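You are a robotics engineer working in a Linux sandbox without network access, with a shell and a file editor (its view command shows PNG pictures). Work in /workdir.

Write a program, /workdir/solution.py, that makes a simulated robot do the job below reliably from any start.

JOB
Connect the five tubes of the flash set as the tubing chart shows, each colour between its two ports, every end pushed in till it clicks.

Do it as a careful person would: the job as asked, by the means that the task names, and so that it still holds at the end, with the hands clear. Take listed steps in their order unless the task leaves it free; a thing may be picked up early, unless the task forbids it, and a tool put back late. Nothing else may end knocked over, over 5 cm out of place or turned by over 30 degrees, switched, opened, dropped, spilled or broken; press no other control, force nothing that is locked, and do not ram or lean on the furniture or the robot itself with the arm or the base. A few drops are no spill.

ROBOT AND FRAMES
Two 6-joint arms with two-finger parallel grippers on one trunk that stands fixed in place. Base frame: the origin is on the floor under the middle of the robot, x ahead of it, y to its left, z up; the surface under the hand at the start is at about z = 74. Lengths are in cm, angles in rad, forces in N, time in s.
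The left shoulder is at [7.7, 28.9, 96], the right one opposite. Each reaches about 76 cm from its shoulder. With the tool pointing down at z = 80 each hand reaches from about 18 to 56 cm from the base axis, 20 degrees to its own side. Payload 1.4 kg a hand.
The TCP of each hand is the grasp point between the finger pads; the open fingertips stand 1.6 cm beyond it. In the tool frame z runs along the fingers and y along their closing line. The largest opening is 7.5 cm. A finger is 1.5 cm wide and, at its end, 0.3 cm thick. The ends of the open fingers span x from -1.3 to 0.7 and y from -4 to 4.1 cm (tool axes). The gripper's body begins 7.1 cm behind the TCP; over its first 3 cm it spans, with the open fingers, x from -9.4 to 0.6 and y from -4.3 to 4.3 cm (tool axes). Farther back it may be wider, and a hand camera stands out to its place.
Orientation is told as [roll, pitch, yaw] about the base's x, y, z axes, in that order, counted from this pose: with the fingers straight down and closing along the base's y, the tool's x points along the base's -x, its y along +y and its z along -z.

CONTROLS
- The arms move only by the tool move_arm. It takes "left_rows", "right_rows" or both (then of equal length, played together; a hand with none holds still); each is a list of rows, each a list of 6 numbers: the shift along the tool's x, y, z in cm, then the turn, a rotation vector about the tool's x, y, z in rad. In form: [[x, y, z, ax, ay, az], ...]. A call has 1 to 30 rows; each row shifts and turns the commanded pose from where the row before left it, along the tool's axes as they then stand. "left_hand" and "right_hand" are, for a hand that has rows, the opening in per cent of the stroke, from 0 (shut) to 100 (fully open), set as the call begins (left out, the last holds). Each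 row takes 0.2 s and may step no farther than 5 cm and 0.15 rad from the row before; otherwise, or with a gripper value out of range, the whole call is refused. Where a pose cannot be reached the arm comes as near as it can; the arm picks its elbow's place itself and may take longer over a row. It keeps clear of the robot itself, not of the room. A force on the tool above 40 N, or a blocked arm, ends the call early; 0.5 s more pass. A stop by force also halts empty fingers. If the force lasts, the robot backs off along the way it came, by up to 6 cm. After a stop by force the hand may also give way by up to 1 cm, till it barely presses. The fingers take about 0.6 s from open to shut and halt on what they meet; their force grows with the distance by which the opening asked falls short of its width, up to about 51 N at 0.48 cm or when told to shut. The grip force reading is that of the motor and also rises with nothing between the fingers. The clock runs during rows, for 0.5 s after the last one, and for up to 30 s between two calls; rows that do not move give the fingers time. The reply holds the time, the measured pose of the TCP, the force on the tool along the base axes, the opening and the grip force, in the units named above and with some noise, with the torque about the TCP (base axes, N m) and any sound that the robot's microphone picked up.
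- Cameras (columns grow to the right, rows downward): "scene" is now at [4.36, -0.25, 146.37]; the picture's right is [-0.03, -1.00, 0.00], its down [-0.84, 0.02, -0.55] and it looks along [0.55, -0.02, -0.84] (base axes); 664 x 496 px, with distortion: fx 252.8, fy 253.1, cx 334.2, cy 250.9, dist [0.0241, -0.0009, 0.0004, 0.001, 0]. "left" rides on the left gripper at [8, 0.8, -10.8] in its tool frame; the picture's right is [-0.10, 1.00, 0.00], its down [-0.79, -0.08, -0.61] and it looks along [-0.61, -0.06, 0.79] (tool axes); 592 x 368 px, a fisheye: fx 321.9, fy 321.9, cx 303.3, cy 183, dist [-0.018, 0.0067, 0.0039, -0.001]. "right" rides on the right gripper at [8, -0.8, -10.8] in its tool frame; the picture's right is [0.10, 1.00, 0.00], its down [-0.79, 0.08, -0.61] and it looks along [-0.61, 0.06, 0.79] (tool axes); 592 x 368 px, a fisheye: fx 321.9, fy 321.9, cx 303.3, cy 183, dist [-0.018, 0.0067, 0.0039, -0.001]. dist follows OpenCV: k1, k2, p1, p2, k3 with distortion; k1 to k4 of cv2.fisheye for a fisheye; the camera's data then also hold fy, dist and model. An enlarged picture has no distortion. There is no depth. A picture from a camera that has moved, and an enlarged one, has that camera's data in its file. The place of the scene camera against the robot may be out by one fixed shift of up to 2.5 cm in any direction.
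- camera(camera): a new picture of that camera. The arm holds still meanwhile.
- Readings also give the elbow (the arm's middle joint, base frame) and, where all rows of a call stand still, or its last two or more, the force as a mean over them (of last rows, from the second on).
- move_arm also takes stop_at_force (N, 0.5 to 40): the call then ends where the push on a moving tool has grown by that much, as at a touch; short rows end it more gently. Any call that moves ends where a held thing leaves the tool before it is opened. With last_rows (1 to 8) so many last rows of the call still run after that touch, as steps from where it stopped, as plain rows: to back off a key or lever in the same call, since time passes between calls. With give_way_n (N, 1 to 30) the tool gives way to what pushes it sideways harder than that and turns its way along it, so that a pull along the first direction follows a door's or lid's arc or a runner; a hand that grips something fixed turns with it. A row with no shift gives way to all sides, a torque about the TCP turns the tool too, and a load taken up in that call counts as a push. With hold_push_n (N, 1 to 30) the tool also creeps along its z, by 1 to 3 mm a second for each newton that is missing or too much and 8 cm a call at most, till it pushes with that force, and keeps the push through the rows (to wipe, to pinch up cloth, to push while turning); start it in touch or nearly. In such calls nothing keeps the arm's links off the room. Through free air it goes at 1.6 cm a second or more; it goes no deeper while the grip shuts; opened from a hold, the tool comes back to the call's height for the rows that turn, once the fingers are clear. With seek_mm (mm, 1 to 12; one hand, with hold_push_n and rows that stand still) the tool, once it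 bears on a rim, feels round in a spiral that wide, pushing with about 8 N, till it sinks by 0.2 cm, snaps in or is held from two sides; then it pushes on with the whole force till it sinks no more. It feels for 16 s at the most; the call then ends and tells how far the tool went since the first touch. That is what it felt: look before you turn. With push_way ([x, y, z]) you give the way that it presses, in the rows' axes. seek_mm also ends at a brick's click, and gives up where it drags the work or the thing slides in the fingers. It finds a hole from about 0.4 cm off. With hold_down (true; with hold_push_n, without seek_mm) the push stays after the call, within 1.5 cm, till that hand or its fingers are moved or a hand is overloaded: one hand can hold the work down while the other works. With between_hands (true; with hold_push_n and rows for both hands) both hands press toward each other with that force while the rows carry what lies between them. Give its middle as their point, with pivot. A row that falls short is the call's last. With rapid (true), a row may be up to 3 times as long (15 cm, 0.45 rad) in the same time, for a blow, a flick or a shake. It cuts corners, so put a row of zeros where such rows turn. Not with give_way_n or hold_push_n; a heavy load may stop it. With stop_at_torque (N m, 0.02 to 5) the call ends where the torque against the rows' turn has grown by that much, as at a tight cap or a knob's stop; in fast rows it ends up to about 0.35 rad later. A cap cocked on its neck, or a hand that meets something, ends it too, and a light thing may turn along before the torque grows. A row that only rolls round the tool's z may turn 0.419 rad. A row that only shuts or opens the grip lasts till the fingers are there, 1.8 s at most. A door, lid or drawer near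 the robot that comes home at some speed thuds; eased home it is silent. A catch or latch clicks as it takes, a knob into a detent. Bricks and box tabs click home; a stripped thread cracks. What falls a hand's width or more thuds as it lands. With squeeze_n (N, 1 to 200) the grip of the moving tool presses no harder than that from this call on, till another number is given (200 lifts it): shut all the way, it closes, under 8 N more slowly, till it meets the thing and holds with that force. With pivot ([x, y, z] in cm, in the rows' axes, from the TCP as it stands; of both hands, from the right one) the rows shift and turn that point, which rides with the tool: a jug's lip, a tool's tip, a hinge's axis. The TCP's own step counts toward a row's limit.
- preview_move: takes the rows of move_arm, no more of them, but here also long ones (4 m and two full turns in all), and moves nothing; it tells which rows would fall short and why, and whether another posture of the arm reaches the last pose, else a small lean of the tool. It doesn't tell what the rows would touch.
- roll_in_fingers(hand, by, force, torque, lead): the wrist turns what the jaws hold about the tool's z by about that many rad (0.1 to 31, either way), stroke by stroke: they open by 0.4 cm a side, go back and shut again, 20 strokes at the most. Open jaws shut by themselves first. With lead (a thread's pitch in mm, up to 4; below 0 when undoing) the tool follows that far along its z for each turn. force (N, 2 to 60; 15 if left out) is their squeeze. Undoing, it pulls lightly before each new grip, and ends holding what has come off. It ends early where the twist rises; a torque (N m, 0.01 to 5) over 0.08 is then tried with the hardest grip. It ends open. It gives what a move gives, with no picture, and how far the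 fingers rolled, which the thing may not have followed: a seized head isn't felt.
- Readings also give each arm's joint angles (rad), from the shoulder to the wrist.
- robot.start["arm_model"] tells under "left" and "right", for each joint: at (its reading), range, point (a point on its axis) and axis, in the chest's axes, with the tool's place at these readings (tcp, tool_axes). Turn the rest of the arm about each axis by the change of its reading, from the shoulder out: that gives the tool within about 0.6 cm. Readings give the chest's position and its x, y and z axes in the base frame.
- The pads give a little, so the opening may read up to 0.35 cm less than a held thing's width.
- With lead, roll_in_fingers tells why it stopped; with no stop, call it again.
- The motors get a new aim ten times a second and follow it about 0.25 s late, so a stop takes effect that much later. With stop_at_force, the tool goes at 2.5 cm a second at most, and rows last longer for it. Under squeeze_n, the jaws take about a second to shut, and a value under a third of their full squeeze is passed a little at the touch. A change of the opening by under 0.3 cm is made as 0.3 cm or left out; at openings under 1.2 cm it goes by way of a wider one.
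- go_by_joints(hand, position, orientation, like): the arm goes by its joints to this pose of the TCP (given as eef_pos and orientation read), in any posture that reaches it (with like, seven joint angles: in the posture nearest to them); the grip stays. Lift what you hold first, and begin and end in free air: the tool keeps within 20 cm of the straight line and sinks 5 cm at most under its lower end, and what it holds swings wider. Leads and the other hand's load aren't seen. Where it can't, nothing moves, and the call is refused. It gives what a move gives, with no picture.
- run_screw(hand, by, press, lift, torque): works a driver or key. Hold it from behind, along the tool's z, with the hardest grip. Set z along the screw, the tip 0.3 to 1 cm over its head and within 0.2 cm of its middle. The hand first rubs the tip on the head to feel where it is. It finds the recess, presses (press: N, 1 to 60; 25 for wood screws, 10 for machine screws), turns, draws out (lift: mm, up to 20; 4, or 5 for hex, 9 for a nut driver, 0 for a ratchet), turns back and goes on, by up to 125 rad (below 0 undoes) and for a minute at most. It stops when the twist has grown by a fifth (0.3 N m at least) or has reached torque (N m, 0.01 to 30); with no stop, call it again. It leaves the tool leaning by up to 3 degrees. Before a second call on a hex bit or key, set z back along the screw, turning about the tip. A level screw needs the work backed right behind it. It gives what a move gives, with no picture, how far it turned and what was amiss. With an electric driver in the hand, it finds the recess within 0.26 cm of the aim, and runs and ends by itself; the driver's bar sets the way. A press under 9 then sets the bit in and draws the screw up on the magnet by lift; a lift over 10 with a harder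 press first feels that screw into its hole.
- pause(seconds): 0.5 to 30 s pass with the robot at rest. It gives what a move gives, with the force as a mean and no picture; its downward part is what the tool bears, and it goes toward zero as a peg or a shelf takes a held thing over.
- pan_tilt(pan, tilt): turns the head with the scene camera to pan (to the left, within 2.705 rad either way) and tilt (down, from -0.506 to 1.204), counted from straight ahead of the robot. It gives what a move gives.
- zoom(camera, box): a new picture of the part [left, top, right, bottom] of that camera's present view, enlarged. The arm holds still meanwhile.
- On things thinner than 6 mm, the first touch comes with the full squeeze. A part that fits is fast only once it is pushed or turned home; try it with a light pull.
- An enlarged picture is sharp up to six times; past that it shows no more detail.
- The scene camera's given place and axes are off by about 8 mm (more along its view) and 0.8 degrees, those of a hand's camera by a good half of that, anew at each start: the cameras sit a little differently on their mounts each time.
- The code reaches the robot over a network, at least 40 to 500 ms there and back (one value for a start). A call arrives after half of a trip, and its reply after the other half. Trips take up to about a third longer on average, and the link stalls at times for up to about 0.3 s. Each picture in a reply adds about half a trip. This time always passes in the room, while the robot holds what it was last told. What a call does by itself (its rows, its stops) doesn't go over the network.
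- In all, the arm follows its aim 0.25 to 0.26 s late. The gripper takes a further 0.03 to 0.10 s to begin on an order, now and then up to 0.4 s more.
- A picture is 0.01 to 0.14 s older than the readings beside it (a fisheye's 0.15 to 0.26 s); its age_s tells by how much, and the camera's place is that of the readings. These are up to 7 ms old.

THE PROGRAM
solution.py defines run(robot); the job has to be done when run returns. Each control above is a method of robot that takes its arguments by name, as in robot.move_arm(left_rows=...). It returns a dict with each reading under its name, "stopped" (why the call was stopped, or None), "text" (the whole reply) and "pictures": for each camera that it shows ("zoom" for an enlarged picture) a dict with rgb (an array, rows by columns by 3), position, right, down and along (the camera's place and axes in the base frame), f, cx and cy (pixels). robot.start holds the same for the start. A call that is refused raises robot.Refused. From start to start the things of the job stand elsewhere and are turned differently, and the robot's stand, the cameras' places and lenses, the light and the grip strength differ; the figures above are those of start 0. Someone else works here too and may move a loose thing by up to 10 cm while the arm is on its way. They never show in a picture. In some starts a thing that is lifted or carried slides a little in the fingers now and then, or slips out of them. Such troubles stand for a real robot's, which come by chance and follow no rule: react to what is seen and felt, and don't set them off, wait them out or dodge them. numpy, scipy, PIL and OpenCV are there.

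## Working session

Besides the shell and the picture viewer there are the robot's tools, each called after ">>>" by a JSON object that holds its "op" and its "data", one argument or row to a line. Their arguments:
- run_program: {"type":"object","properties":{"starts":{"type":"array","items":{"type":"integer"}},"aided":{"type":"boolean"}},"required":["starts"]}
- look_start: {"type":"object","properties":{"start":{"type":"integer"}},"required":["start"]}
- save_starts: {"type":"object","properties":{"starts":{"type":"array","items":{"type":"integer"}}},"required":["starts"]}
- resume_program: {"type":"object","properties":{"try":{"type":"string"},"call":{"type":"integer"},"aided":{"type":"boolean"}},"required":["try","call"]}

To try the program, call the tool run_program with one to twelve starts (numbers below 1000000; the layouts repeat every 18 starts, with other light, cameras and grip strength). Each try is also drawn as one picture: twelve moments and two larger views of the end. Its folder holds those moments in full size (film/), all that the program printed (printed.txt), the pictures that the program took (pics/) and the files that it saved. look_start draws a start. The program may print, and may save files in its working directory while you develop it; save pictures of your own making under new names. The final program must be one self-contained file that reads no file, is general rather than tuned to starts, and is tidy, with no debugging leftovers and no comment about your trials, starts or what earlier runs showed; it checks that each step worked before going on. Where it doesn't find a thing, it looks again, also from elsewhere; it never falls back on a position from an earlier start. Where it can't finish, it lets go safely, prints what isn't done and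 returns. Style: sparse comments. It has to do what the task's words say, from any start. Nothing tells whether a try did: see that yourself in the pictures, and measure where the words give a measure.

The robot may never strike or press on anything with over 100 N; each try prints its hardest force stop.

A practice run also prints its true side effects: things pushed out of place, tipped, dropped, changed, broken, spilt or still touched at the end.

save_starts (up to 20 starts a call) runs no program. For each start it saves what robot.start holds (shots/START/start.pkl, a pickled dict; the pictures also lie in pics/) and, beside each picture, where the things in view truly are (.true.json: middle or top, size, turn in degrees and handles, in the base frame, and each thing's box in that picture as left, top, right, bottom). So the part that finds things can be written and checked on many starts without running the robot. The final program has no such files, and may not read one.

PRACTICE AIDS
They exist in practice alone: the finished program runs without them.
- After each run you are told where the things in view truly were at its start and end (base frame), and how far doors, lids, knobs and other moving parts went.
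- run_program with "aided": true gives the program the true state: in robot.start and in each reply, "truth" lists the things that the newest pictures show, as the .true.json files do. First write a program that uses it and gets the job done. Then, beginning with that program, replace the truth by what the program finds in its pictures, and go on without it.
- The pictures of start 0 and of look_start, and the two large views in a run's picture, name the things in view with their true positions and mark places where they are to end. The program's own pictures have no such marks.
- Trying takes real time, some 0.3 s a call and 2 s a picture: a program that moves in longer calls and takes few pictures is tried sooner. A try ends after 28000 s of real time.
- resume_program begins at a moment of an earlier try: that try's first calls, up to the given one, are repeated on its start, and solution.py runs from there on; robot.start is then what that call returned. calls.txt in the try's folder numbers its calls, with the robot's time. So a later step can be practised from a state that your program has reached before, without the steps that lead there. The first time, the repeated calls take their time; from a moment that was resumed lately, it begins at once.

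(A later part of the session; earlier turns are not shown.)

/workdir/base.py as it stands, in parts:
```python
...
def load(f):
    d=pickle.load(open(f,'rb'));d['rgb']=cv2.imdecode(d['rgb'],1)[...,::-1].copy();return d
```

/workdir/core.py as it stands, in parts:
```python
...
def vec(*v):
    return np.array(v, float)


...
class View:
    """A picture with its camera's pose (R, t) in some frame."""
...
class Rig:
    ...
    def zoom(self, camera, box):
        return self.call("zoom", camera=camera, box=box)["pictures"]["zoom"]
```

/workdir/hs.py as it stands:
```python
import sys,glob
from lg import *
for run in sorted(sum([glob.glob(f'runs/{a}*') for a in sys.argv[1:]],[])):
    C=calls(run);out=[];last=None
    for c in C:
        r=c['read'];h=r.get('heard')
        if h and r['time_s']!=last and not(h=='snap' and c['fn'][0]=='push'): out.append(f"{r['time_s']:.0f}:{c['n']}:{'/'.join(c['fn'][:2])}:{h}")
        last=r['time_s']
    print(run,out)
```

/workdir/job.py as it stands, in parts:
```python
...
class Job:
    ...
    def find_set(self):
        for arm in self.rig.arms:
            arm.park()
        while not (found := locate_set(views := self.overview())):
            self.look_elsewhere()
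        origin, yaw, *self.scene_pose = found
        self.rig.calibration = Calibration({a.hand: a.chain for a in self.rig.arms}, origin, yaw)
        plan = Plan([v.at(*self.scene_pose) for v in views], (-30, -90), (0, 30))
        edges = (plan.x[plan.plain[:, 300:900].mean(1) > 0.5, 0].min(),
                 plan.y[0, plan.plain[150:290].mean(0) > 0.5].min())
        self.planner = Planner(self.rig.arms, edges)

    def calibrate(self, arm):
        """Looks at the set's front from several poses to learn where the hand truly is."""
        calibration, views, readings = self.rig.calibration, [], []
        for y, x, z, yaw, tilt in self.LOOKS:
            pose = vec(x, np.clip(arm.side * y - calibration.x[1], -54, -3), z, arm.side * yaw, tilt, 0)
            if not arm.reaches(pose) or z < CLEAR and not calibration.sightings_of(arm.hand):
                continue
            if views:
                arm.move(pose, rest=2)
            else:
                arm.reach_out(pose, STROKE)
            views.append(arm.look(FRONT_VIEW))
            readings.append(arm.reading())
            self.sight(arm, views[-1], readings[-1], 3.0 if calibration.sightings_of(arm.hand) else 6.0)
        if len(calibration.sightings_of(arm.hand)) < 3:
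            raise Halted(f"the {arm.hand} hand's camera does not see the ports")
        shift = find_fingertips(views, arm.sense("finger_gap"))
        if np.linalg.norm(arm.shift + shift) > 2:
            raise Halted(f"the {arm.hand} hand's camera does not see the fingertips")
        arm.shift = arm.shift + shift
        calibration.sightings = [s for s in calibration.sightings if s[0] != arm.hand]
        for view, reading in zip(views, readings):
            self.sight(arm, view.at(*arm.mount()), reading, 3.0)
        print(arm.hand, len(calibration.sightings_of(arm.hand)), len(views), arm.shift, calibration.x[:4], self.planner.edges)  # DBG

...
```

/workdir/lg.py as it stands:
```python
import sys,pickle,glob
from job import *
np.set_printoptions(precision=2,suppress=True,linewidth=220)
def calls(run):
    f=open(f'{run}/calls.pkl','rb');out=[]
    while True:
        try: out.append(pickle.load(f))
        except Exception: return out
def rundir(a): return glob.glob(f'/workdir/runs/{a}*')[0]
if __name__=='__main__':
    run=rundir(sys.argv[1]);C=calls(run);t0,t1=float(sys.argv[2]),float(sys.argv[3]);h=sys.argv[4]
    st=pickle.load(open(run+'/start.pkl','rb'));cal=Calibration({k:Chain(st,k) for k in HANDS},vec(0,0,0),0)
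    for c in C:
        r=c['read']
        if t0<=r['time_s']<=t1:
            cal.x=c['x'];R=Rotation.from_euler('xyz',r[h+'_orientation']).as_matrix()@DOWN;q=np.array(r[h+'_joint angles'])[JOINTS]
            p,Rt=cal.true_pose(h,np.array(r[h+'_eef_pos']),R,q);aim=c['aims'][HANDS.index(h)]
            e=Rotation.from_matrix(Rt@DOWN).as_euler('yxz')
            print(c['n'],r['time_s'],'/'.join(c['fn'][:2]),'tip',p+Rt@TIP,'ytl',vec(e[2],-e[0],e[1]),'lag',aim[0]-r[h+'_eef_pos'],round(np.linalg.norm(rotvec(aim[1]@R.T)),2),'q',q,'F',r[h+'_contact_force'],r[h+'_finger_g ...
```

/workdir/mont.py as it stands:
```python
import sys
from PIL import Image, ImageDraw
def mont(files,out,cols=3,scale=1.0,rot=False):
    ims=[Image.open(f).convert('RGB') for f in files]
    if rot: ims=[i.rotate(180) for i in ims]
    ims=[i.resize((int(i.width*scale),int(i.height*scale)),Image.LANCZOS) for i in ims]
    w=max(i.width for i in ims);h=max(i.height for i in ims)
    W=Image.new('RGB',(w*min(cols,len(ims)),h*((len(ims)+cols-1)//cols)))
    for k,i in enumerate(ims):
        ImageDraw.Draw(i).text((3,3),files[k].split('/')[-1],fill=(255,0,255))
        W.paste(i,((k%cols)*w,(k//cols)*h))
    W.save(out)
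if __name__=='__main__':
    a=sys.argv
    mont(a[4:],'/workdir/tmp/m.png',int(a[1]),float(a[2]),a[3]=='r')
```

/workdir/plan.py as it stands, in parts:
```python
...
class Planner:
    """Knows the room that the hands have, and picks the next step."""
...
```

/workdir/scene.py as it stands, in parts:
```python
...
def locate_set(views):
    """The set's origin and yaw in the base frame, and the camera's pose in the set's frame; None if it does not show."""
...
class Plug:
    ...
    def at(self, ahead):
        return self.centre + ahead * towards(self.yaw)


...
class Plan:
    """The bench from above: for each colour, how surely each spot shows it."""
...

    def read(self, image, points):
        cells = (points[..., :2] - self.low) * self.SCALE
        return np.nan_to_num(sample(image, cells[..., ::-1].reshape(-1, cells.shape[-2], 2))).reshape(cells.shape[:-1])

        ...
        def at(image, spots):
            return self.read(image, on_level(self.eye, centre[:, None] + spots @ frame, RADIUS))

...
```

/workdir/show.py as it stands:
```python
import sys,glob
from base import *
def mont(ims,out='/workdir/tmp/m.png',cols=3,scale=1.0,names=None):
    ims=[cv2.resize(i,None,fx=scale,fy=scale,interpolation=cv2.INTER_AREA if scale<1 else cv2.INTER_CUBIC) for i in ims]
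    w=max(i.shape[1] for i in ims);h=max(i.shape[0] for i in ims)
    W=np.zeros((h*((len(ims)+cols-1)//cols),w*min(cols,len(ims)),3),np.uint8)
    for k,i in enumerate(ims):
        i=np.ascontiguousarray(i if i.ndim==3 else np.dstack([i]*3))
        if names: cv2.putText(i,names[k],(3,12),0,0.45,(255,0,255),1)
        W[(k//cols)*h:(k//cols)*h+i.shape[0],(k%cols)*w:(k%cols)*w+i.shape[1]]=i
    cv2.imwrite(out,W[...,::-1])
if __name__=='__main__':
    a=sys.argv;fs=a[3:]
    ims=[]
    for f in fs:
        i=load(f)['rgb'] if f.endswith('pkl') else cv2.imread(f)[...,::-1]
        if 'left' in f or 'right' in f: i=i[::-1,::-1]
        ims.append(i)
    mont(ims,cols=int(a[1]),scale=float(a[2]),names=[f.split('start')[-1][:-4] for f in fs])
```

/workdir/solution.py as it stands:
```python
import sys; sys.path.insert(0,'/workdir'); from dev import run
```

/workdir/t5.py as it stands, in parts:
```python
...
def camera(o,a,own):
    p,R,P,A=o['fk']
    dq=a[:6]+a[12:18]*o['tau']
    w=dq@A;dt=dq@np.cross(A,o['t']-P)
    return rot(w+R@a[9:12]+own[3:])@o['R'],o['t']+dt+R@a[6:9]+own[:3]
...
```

View /workdir/tmp/m.png

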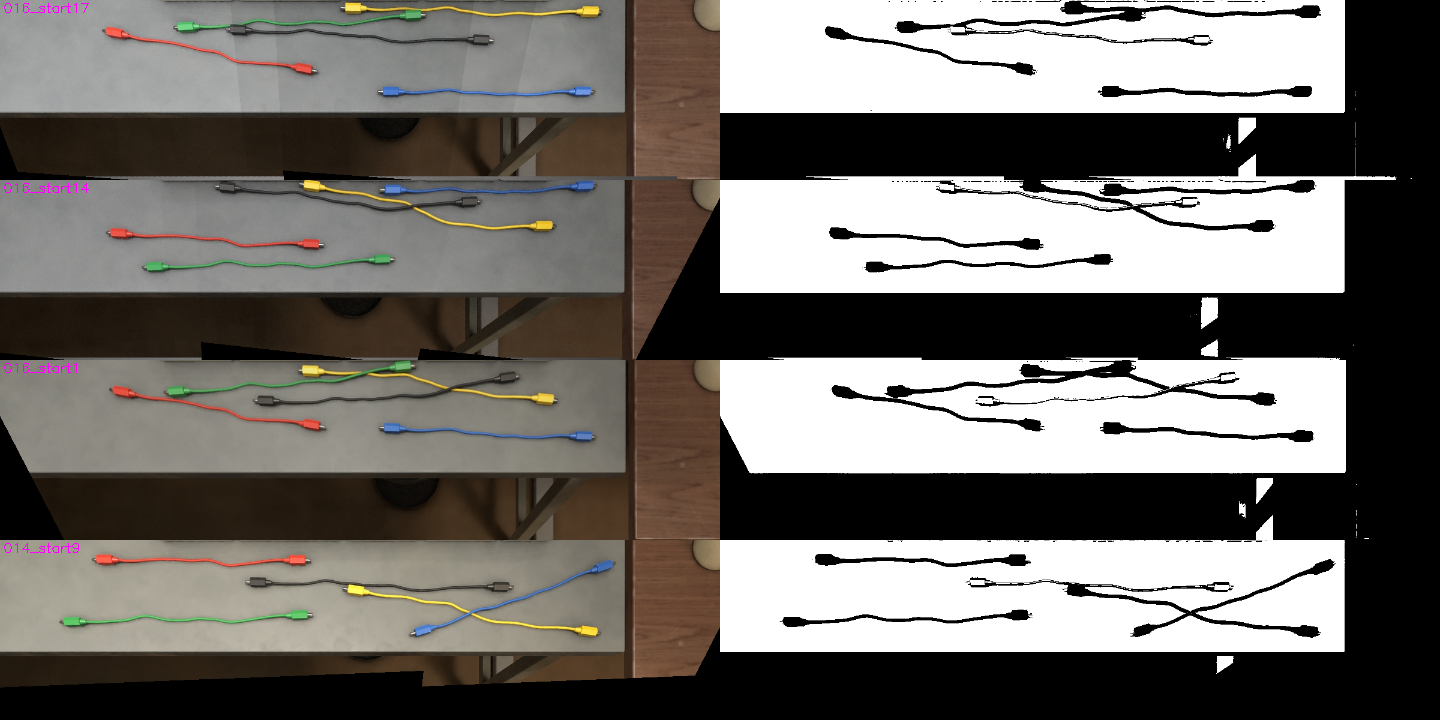

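```bash
cd /workdir; python - <<'E'
s=open('job.py').read()
old=s[s.index("        plan = Plan([v.at(*self.scene_pose) for v in views], (-30"):s.index("    def calibrate")]
new='''        plan = Plan([v.at(*self.scene_pose) for v in views], (-30, -90), (0, 30))
        self.planner = Planner(self.rig.arms, plan.bench_edges())

'''
s=s.replace(old,new);open('job.py','w').write(s)
s=open('scene.py').read()
s=s.replace('''    def read(self, image, points):
        cells''','''    def bench_edges(self):
        """The x of the bench's near edge and the y of its right one."""
        rows, columns = self.plain[:, np.abs(self.y[0] + 30) < 30], self.plain[np.abs(self.x[:, 0] + 8) < 7]
        return self.low + vec(*[np.cumsum(share - 0.4).argmin() + 1 for share in (rows.mean(1), columns.mean(0))]) / self.SCALE

    def read(self, image, points):
        cells''')
open('scene.py','w').write(s)
E
cat > t39.py <<'E'
import glob
from job import *
from base import load
for run in sorted(glob.glob('runs/01[3-6]_*')):
    views=[View(load(f)) for f in sorted(glob.glob(run+'/k/*find_set*'))]
    origin,yaw,*pose=locate_set(views)
    print(run,Plan([v.at(*pose) for v in views],(-30,-90),(0,30)).bench_edges())
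E
python t39.py; grep -n "^\[\|HALT" runs/016_start17/printed.txt | cut -c1-190 | sed -n 49,56p; python lg.py 016_start17 1425 1450 left | cut -c1-170; python pv.py -t 016_start17 22 46 2
```

```text
runs/013_start0 [-18.8 -74.2]
runs/013_start1 [-18.8 -74.3]
runs/013_start7 [-18.7 -74.1]
runs/013_start8 [-18.7 -74.1]
runs/014_start10 [-18.7 -74.1]
runs/014_start11 [-18.8 -74.2]
runs/014_start12 [-18.8 -74.2]
runs/014_start9 [-18.7 -74.1]
runs/015_start13 [-18.7 -74.2]
runs/015_start14 [-18.8 -74.1]
runs/015_start15 [-18.7 -74.2]
runs/015_start16 [-18.8 -74.1]
runs/016_start1 [-18.8 -74.3]
runs/016_start14 [-18.8 -74.1]
runs/016_start17 [-18.8 -74.2]
runs/016_start6 [-18.8 -74.2]
96:[1736] l move blue b7.3 [-17.3  -6.    0.6] [-10.   -4.4   1.2   1.8] seen 0.20,0.00|0.82 down [ 0.14 -0.03  0.29] F14
98:[1769] l move blue b9.3 [-15.5  -4.8   0.5] [-20.2  -1.4   1.5   1.8] seen 0.00,0.00|0.87 down [0.08 0.08 0.29] F10
100:[1804] l move blue b11.3 [-14.1  -2.4   0.5] [-18.6   1.    0.8   1.8] seen 0.10,0.00|0.79 down [0.11 0.03 0.73] F4 gap 0.0
101:  HALTED the fingers did not close on the blue tube
103:[1828] l seat blue b0.3 [-2.  -5.6  0. ] SOLVENTS B push 9:0.94
105:[1870] l move blue b10.3 [-14.8  -3.2   0.5] [-18.1   1.1   1.    1.8] seen 0.00,0.00|0.85 down [0.05 0.08 0.24] F14
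107:[1903] l move blue b10.3 [-14.8  -0.4   0.1] [-16.2   1.7   0.1   1.8] seen 0.20,0.00|0.79 down [-0.09 -0.01  0.31] F7
109:[1934] l move blue b10.3 [-14.9  -0.9   0.2] [-16.4   1.3   0.2   1.8] seen 0.40,0.00|0.81 down [-0.04 -0.01  0.27] F9
801 1427.2 seat/perform tip [-4.1  -5.65  6.82] ytl [-0.   0.7 -0. ] lag [0.13 0.05 0.18] 0.0 q [ 0.11  0.24  2.36 -0.17  1.62  0.14] F [0.4, 0.8, 1.2] 2.3  
802 1427.2 tip_error/seat tip [-4.1  -5.65  6.82] ytl [-0.   0.7 -0. ] lag [0.13 0.05 0.18] 0.0 q [ 0.11  0.24  2.36 -0.17  1.62  0.14] F [0.4, 0.8, 1.2] 2.3  
803 1429.6 seat/perform tip [-1.8  -5.38  2.03] ytl [ 0.01  0.7  -0.  ] lag [-0.15 -0.21  0.05] 0.01 q [ 0.1   0.47  2.3  -0.34  1.61  0.13] F [0.9, -1.0, 0.9] 2.3  
804 1430.6 seat/perform tip [-2.02 -5.6   1.93] ytl [ 0.    0.69 -0.  ] lag [-0.05 -0.15  0.19] 0.01 q [ 0.1   0.47  2.31 -0.34  1.61  0.13] F [1.2, 0.4, -1.0] 2.3  
805 1431.7 seat/perform tip [-2.08 -5.63  1.91] ytl [-0.   0.7 -0. ] lag [ 0.08 -0.11  0.34] 0.01 q [ 0.1   0.47  2.32 -0.36  1.61  0.13] F [-0.6, 0.1, 0.5] 2.3  
806 1432.7 seat/perform tip [-1.76 -5.56  2.22] ytl [0.   0.71 0.  ] lag [-0.13 -0.14  0.16] 0.01 q [ 0.1   0.47  2.31 -0.36  1.62  0.13] F [-1.6, 0.6, -0.1] 2.3  
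807 1434.7 close_on/seat tip [-1.88 -5.58  2.17] ytl [0.   0.71 0.  ] lag [-0.01 -0.12  0.22] 0.01 q [ 0.1   0.46  2.32 -0.36  1.62  0.13] F [0.7, -0.3, 0.5] 1.25  
808 1435.8 push/seat tip [-1.87 -5.63  2.17] ytl [0.  0.7 0. ] lag [ 0.08 -0.06  0.22] 0.01 q [ 0.1   0.47  2.31 -0.35  1.62  0.13] F [-1.9, 1.0, 0.5] 1.25  
809 1437.4 lean/push tip [-1.79 -5.59  2.19] ytl [0.  0.7 0. ] lag [ 0.85 -0.1   0.77] 0.05 q [ 0.1   0.47  2.31 -0.35  1.62  0.13] F [-5.9, 1.2, 2.3] 1.25  
810 1439.2 lean/push tip [-1.69 -5.52  2.3 ] ytl [0.  0.7 0. ] lag [ 1.98 -0.16  1.55] 0.1 q [ 0.1   0.46  2.3  -0.34  1.62  0.13] F [-6.3, 0.4, 0.8] 1.2  
811 1441.0 lean/push tip [-1.44 -5.4   2.32] ytl [0.   0.71 0.01] lag [ 2.92 -0.25  2.5 ] 0.15 q [ 0.1   0.47  2.3  -0.35  1.62  0.13] F [-8.5, -0.6, 0.3] 1.2  
812 1442.9 lean/push tip [-1.17 -5.39  2.41] ytl [0.   0.71 0.01] lag [ 3.93 -0.23  3.45] 0.2 q [ 0.1   0.47  2.29 -0.35  1.62  0.13] F [-9.8, -0.4, -2.1] 1.2  
813 1444.5 lean/push tip [-1.11 -5.41  2.47] ytl [0.01 0.71 0.01] lag [ 4.94 -0.16  4.29] 0.25 q [ 0.1   0.47  2.28 -0.33  1.63  0.13] F [-10.6, 0.3, -3.4] 1.2  
814 1446.1 lean/push tip [-1.03 -5.41  2.52] ytl [0.01 0.7  0.01] lag [ 5.72 -0.16  5.16] 0.3 q [ 0.1   0.47  2.27 -0.32  1.63  0.13] F [-14.9, -1.7, 0.4] 1.2  
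815 1447.8 lean/push tip [-0.98 -5.42  2.52] ytl [0.01 0.71 0.01] lag [ 6.4  -0.12  5.93] 0.34 q [ 0.1   0.47  2.28 -0.33  1.63  0.13] F [-18.1, -0.4, 1.2] 1.2  
816 1448.9 lean/push tip [-1.49 -5.4   2.1 ] ytl [0.   0.73 0.02] lag [ 6.92 -0.13  6.2 ] 0.38 q [ 0.11  0.47  2.33 -0.4   1.64  0.12] F [-2.5, -0.6, 4.6] 1.18  stopped i
```

View /workdir/tmp/m.png

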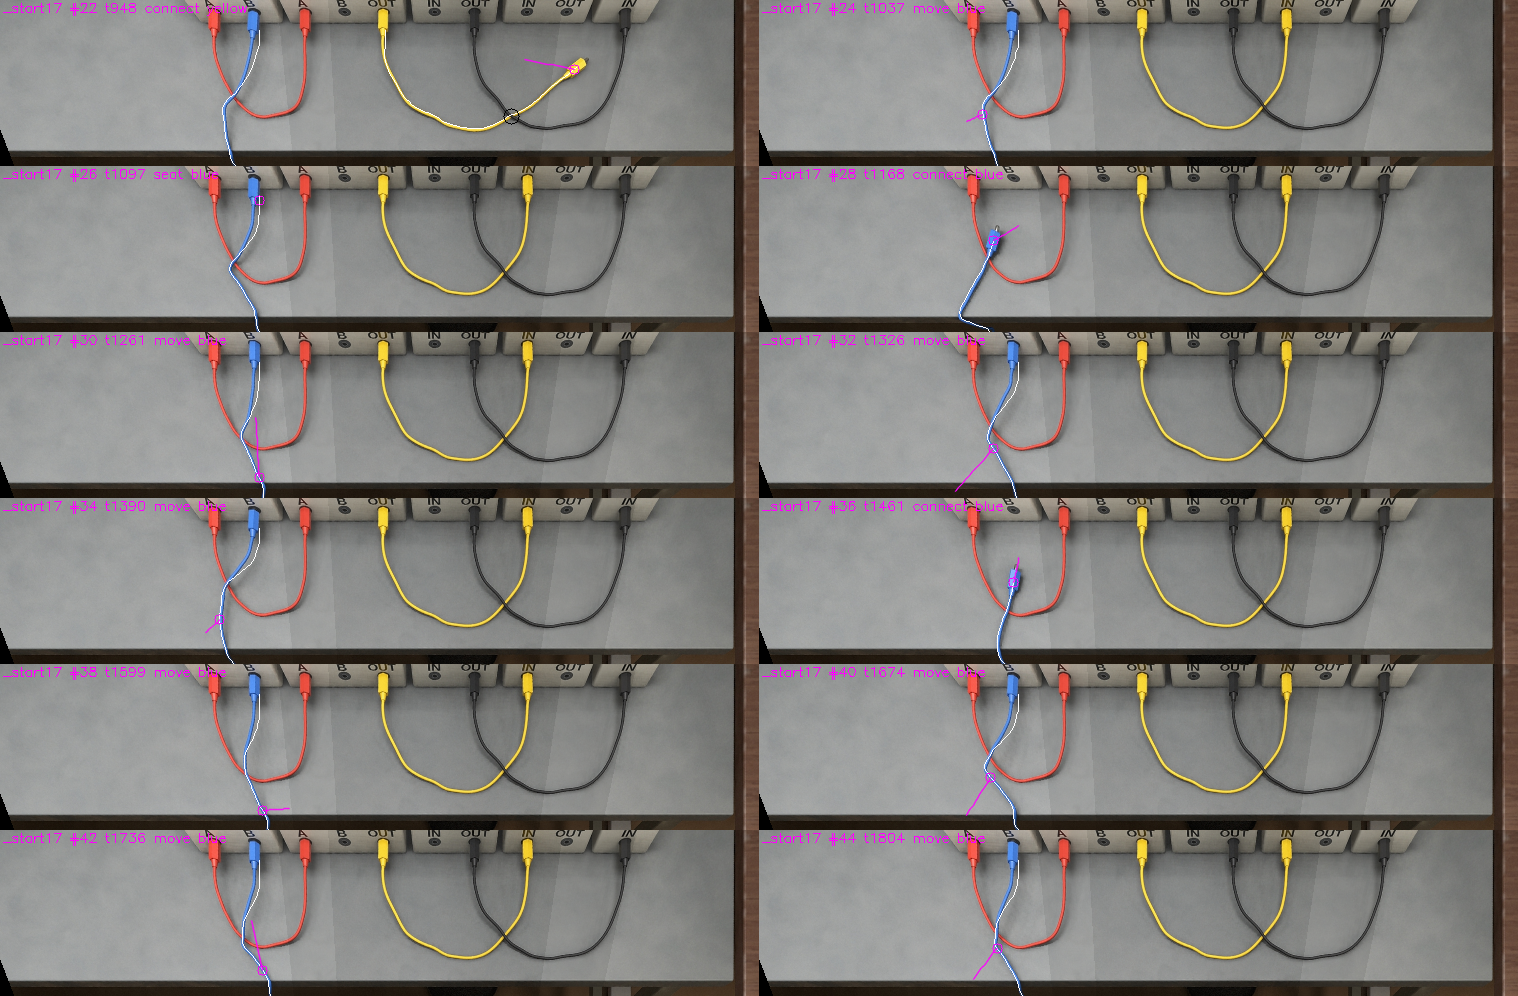

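```bash
cd /workdir; python pv.py -t 016_start17 16 22 1; python hs.py 016_start17 | cut -c1-300 | head
```

```text
runs/016_start17 ['130:69:lean/push:snap', '185:102:lean/push:snap', '279:151:lean/push:snap', '704:383:lean/push:snap', '760:415:lean/push:snap', '892:482:withdraw/perform:thud, thud', '935:510:lean/push:snap', '993:544:lean/push:snap', '1159:641:carry/move:pop', '1248:697:lean/push:snap', '1451:81
```

View /workdir/tmp/m.png

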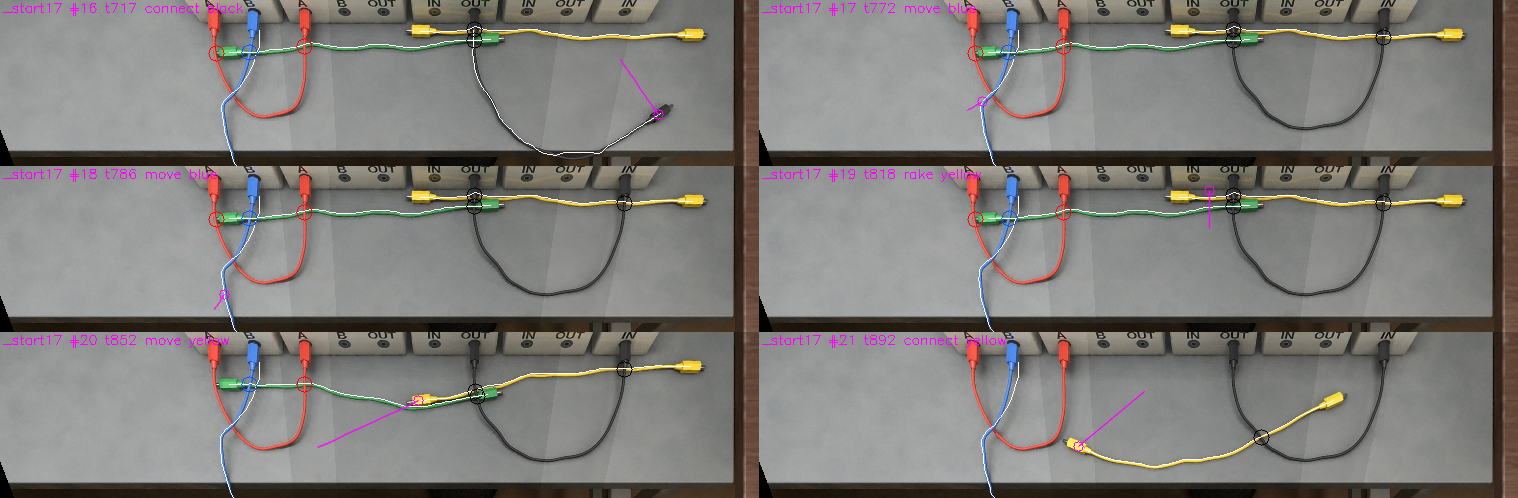

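```bash
cd /workdir; python lg.py 016_start17 856 893 left | cut -c1-190 | grep -v "survey\|overview"; ls runs/016_start17/film; ls runs/016_start17/k | grep "^04[678]"; python - <<'E'
import glob
from base import load
from show import mont
f=[f for f in glob.glob('runs/016_start17/k/04[67]*left*')];print(f)
mont([load(x)['rgb'][::-1,::-1].copy() for x in f],cols=2,names=[x[-25:] for x in f])
E
```

```text
466 863.5 take/move tip [ -6.47 -28.8    5.93] ytl [-1.49  0.2  -0.  ] lag [-0.43  0.17  0.06] 0.01 q [ 0.67  0.8   1.35  0.84  1.41 -0.76] F [-0.4, 0.3, 0.6] 2.28  
467 863.5 look_again/take tip [ -6.47 -28.8    5.93] ytl [-1.49  0.2  -0.  ] lag [-0.43  0.17  0.06] 0.01 q [ 0.67  0.8   1.35  0.84  1.41 -0.76] F [-0.4, 0.3, 0.6] 2.28  
468 865.2 take/move tip [ -6.73 -29.04   2.15] ytl [-1.46  0.2  -0.  ] lag [-0.33  0.12 -0.05] 0.0 q [ 0.67  0.86  1.41  0.72  1.41 -0.73] F [-0.6, 0.0, 0.1] 2.28  
469 866.2 take/move tip [ -7.02 -28.8    1.86] ytl [-1.46  0.2  -0.01] lag [-0.31 -0.01  0.2 ] 0.01 q [ 0.67  0.85  1.43  0.71  1.41 -0.73] F [2.0, -1.0, -0.8] 2.28  
470 867.2 take/move tip [ -7.14 -28.89   2.02] ytl [-1.46  0.2   0.  ] lag [-0.22 -0.01  0.23] 0.01 q [ 0.68  0.84  1.44  0.7   1.42 -0.72] F [2.5, -2.5, -0.5] 2.28  
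471 868.9 take/move tip [ -7.09 -28.9    1.05] ytl [-1.46  0.2   0.  ] lag [-0.28 -0.    0.04] 0.01 q [ 0.67  0.86  1.45  0.67  1.41 -0.72] F [-0.5, 0.1, 0.6] 2.28  
472 870.1 take/move tip [ -7.12 -28.93   0.74] ytl [-1.46  0.2   0.  ] lag [-0.23  0.02  0.13] 0.01 q [ 0.68  0.87  1.46  0.66  1.41 -0.72] F [-0.3, -0.1, 1.0] 2.28  
473 871.3 take/move tip [ -7.15 -28.97   0.53] ytl [-1.46  0.2   0.  ] lag [-0.19  0.06  0.12] 0.01 q [ 0.68  0.87  1.46  0.65  1.41 -0.72] F [-1.0, -0.2, -0.8] 2.28  
474 872.5 take/move tip [ -7.13 -28.96   0.29] ytl [-1.46  0.2   0.  ] lag [-0.22  0.06  0.14] 0.01 q [ 0.68  0.88  1.46  0.65  1.41 -0.72] F [-0.6, 0.5, 1.1] 2.28  
475 873.8 take/move tip [ -7.11 -29.     0.18] ytl [-1.46  0.2   0.  ] lag [-0.25  0.09  0.03] 0.01 q [ 0.68  0.88  1.46  0.65  1.41 -0.72] F [-1.1, 1.6, 1.9] 2.28  
476 875.0 take/move tip [ -7.07 -28.89   0.14] ytl [-1.46  0.2   0.  ] lag [-0.28 -0.02 -0.15] 0.01 q [ 0.67  0.88  1.46  0.65  1.41 -0.72] F [0.8, -0.4, 5.2] 2.28  
477 877.0 close_on/take tip [ -7.1  -28.85   0.15] ytl [-1.46  0.2  -0.  ] lag [-0.26 -0.05 -0.16] 0.01 q [ 0.67  0.88  1.45  0.65  1.41 -0.72] F [-2.5, 1.2, 3.4] 1.37  
478 881.1 carry/move tip [-13.48 -14.06   1.72] ytl [-2.04  0.2  -0.  ] lag [-0.23  0.07  0.08] 0.01 q [ 0.44  0.46  2.15  0.53  1.36 -1.55] F [-0.5, 0.5, 0.7] 1.37  
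479 882.7 put_down/move tip [-13.49 -13.95   0.61] ytl [-2.05  0.2  -0.  ] lag [-0.22 -0.04 -0.02] 0.01 q [ 0.44  0.49  2.17  0.48  1.36 -1.55] F [-0.9, 0.7, 2.0] 1.37  
480 884.4 put_down/move tip [-13.49 -13.96   0.57] ytl [-2.05  0.2  -0.  ] lag [-0.22 -0.03  0.02] 0.01 q [ 0.44  0.49  2.17  0.48  1.36 -1.55] F [-0.4, -0.2, 0.7] 2.57  
481 885.8 withdraw/perform tip [-13.41 -13.97   8.34] ytl [-2.05  0.2  -0.  ] lag [-0.09  0.01  0.16] 0.01 q [ 0.44  0.29  2.06  0.79  1.36 -1.55] F [0.2, 0.1, -0.8] 2.57  
482 892.2 withdraw/perform tip [-30.7   21.03  24.32] ytl [ 1.04 -0.01  0.02] lag [-0.11  0.02  0.  ] 0.0 q [-1.1   0.15  1.6   1.39  1.57  0.  ] F [-1.2, -0.3, 0.3] 2.57 thud, thud 
00_0s.png
01_56s.png
02_125s.png
03_210s.png
04_335s.png
05_519s.png
06_794s.png
07_980s.png
08_1214s.png
09_1496s.png
10_1940s.png
11_2324s.png
0463_scene_survey.pkl
0464_scene_survey.pkl
0465_scene_survey.pkl
0467_left_look_again.pkl
0483_scene_survey.pkl
0484_scene_survey.pkl
0485_scene_survey.pkl
0488_left_look_again.pkl
['runs/016_start17/k/0467_left_look_again.pkl']
```

View /workdir/tmp/m.png

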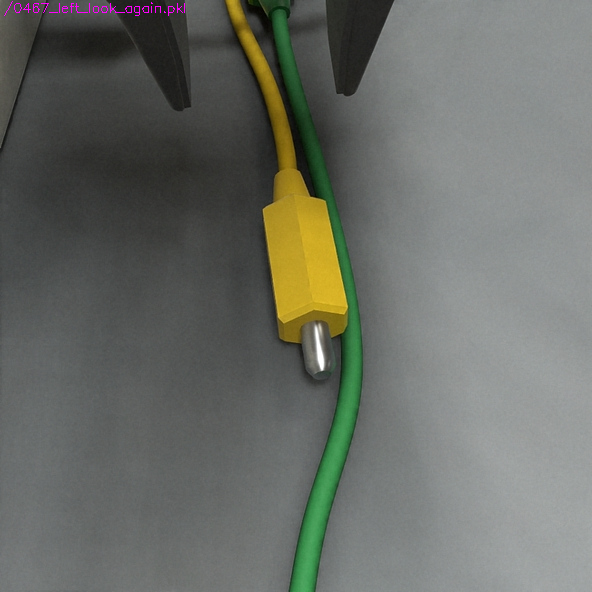

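```bash
cd /workdir; sed -n '476,484p' runs/016_start17/calls.txt | cut -c1-220; grep -n "" runs/016_start17/calls.txt | sed -n '150,160p' | cut -c1-120; cat > exp10.py <<'E'
import numpy as np
from PIL import Image
def run(robot):
    def shot(n):
        Image.fromarray(robot.zoom(camera="scene",box=[150,150,480,350])["pictures"]["zoom"]["rgb"]).save(f"s{n}.png")
        Image.fromarray(robot.camera(camera="left")["pictures"]["left"]["rgb"]).save(f"h{n}.png")
    shot(0)
    r=robot.move_arm(left_rows=[[0]*6]*4,left_hand=34);print(r.get("heard"));shot(1)
    r=robot.move_arm(left_rows=[[0.4,0,-1.9,0,0,0]]*4);print(r.get("heard"));shot(2)
    r=robot.move_arm(left_rows=[[0]*6]*4,left_hand=100);print(r.get("heard"));shot(3)
    r=robot.move_arm(left_rows=[[0.4,0,-1.9,0,0,0]]*4);print(r.get("heard"));shot(4)
E
echo "import sys; sys.path.insert(0,'/workdir'); from exp10 import run" > solution.py
```

```text
476 875.0 s move_arm
477 877.0 s move_arm
478 881.1 s move_arm
479 882.7 s move_arm
480 884.4 s move_arm
481 885.8 s move_arm
482 892.2 s move_arm
483 892.4 s zoom
484 892.6 s zoom
150:150 277.0 s move_arm
151:151 278.6 s move_arm
152:152 281.6 s move_arm
153:153 283.3 s move_arm
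154:154 284.9 s move_arm
155:155 286.1 s move_arm
156:156 290.8 s move_arm
157:157 290.9 s zoom
158:158 291.1 s zoom
159:159 291.3 s zoom
160:160 298.9 s move_arm
```

>>> {"op": "resume_program", "data": {
  "try": "016_start17",
  "call": 479
}}

```text
start 17: the program ran to its end; ended at 893 s after 14 calls; force stops 0; side effects: flash green a on the floor; flash green b on the floor; picture: runs/017_start17/film.png
truly, at the start (base frame, cm): red tube middle [39.9, 26.7, 74.3]; red tube end middle [42.9, 42.5, 74.6], turned 169.0 degrees; red tube end middle [37.0, 11.0, 74.6], turned 169.0 degrees; blue tube middle [33.2, -19.3, 74.3]; blue tube end middle [33.2, -3.3, 74.6], turned 180.0 degrees; blue tube end middle [33.2, -35.3, 74.6], turned -179.0 degrees; yellow tube middle [46.8, -16.8, 74.3]; yellow tube end middle [47.1, 2.9, 74.6], turned 180.0 degrees; yellow tube end middle [46.5, -36.6, 74.6], turned 179.0 degrees; green tube middle [44.9, 11.8, 74.3]; green tube end middle [43.9, 30.7, 74.6], turned -177.0 degrees; green tube end middle [45.9, -7.1, 74.6], turned -177.0 degrees; black tube middle [42.6, 1.8, 74.3]; black tube end middle [43.5, 22.0, 74.6], turned 178.0 degrees; black tube end middle [41.8, -18.4, 74.6], turned 177.0 degrees; mug middle [49.0, -60.0, 77.7], turned -50.0 degrees
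truly, at the end (base frame, cm): red tube middle [39.0, 25.3, 75.4]; red tube end middle [47.2, 31.8, 76.6], turned -90.0 degrees; red tube end middle [47.2, 19.0, 76.6], turned 46.0 degrees; blue tube middle [34.0, 30.2, 73.1]; blue tube end middle [47.0, 26.3, 76.6], turned 98.0 degrees; blue tube end middle [28.7, 32.0, 61.2], turned 126.0 degrees; yellow tube middle [34.9, -1.1, 74.3]; yellow tube end middle [35.1, 17.8, 74.6], turned 148.0 degrees; yellow tube end middle [41.6, -19.4, 74.6], turned -156.0 degrees; black tube middle [37.7, -15.6, 75.2]; black tube end middle [47.2, -4.8, 76.6], turned 100.0 degrees; black tube end middle [47.2, -26.0, 76.6], turned -48.0 degrees; mug middle [49.0, -60.0, 77.7], turned -50.0 degrees; stopcock middle [61.3, 52.1, 76.9], turned -90.0 degrees; sample cup middle [66.4, 52.1, 77.0], turned -90.0 degrees; stopcock middle [61.3, 56.7, 76.9], turned -90.0 degrees
None
None
thud
None
```

```bash
cd /workdir; python mont.py 2 0.9 n runs/017_start17/{s0,h0,s1,h1,s2,h2}.png
```

```text
(no output)
```

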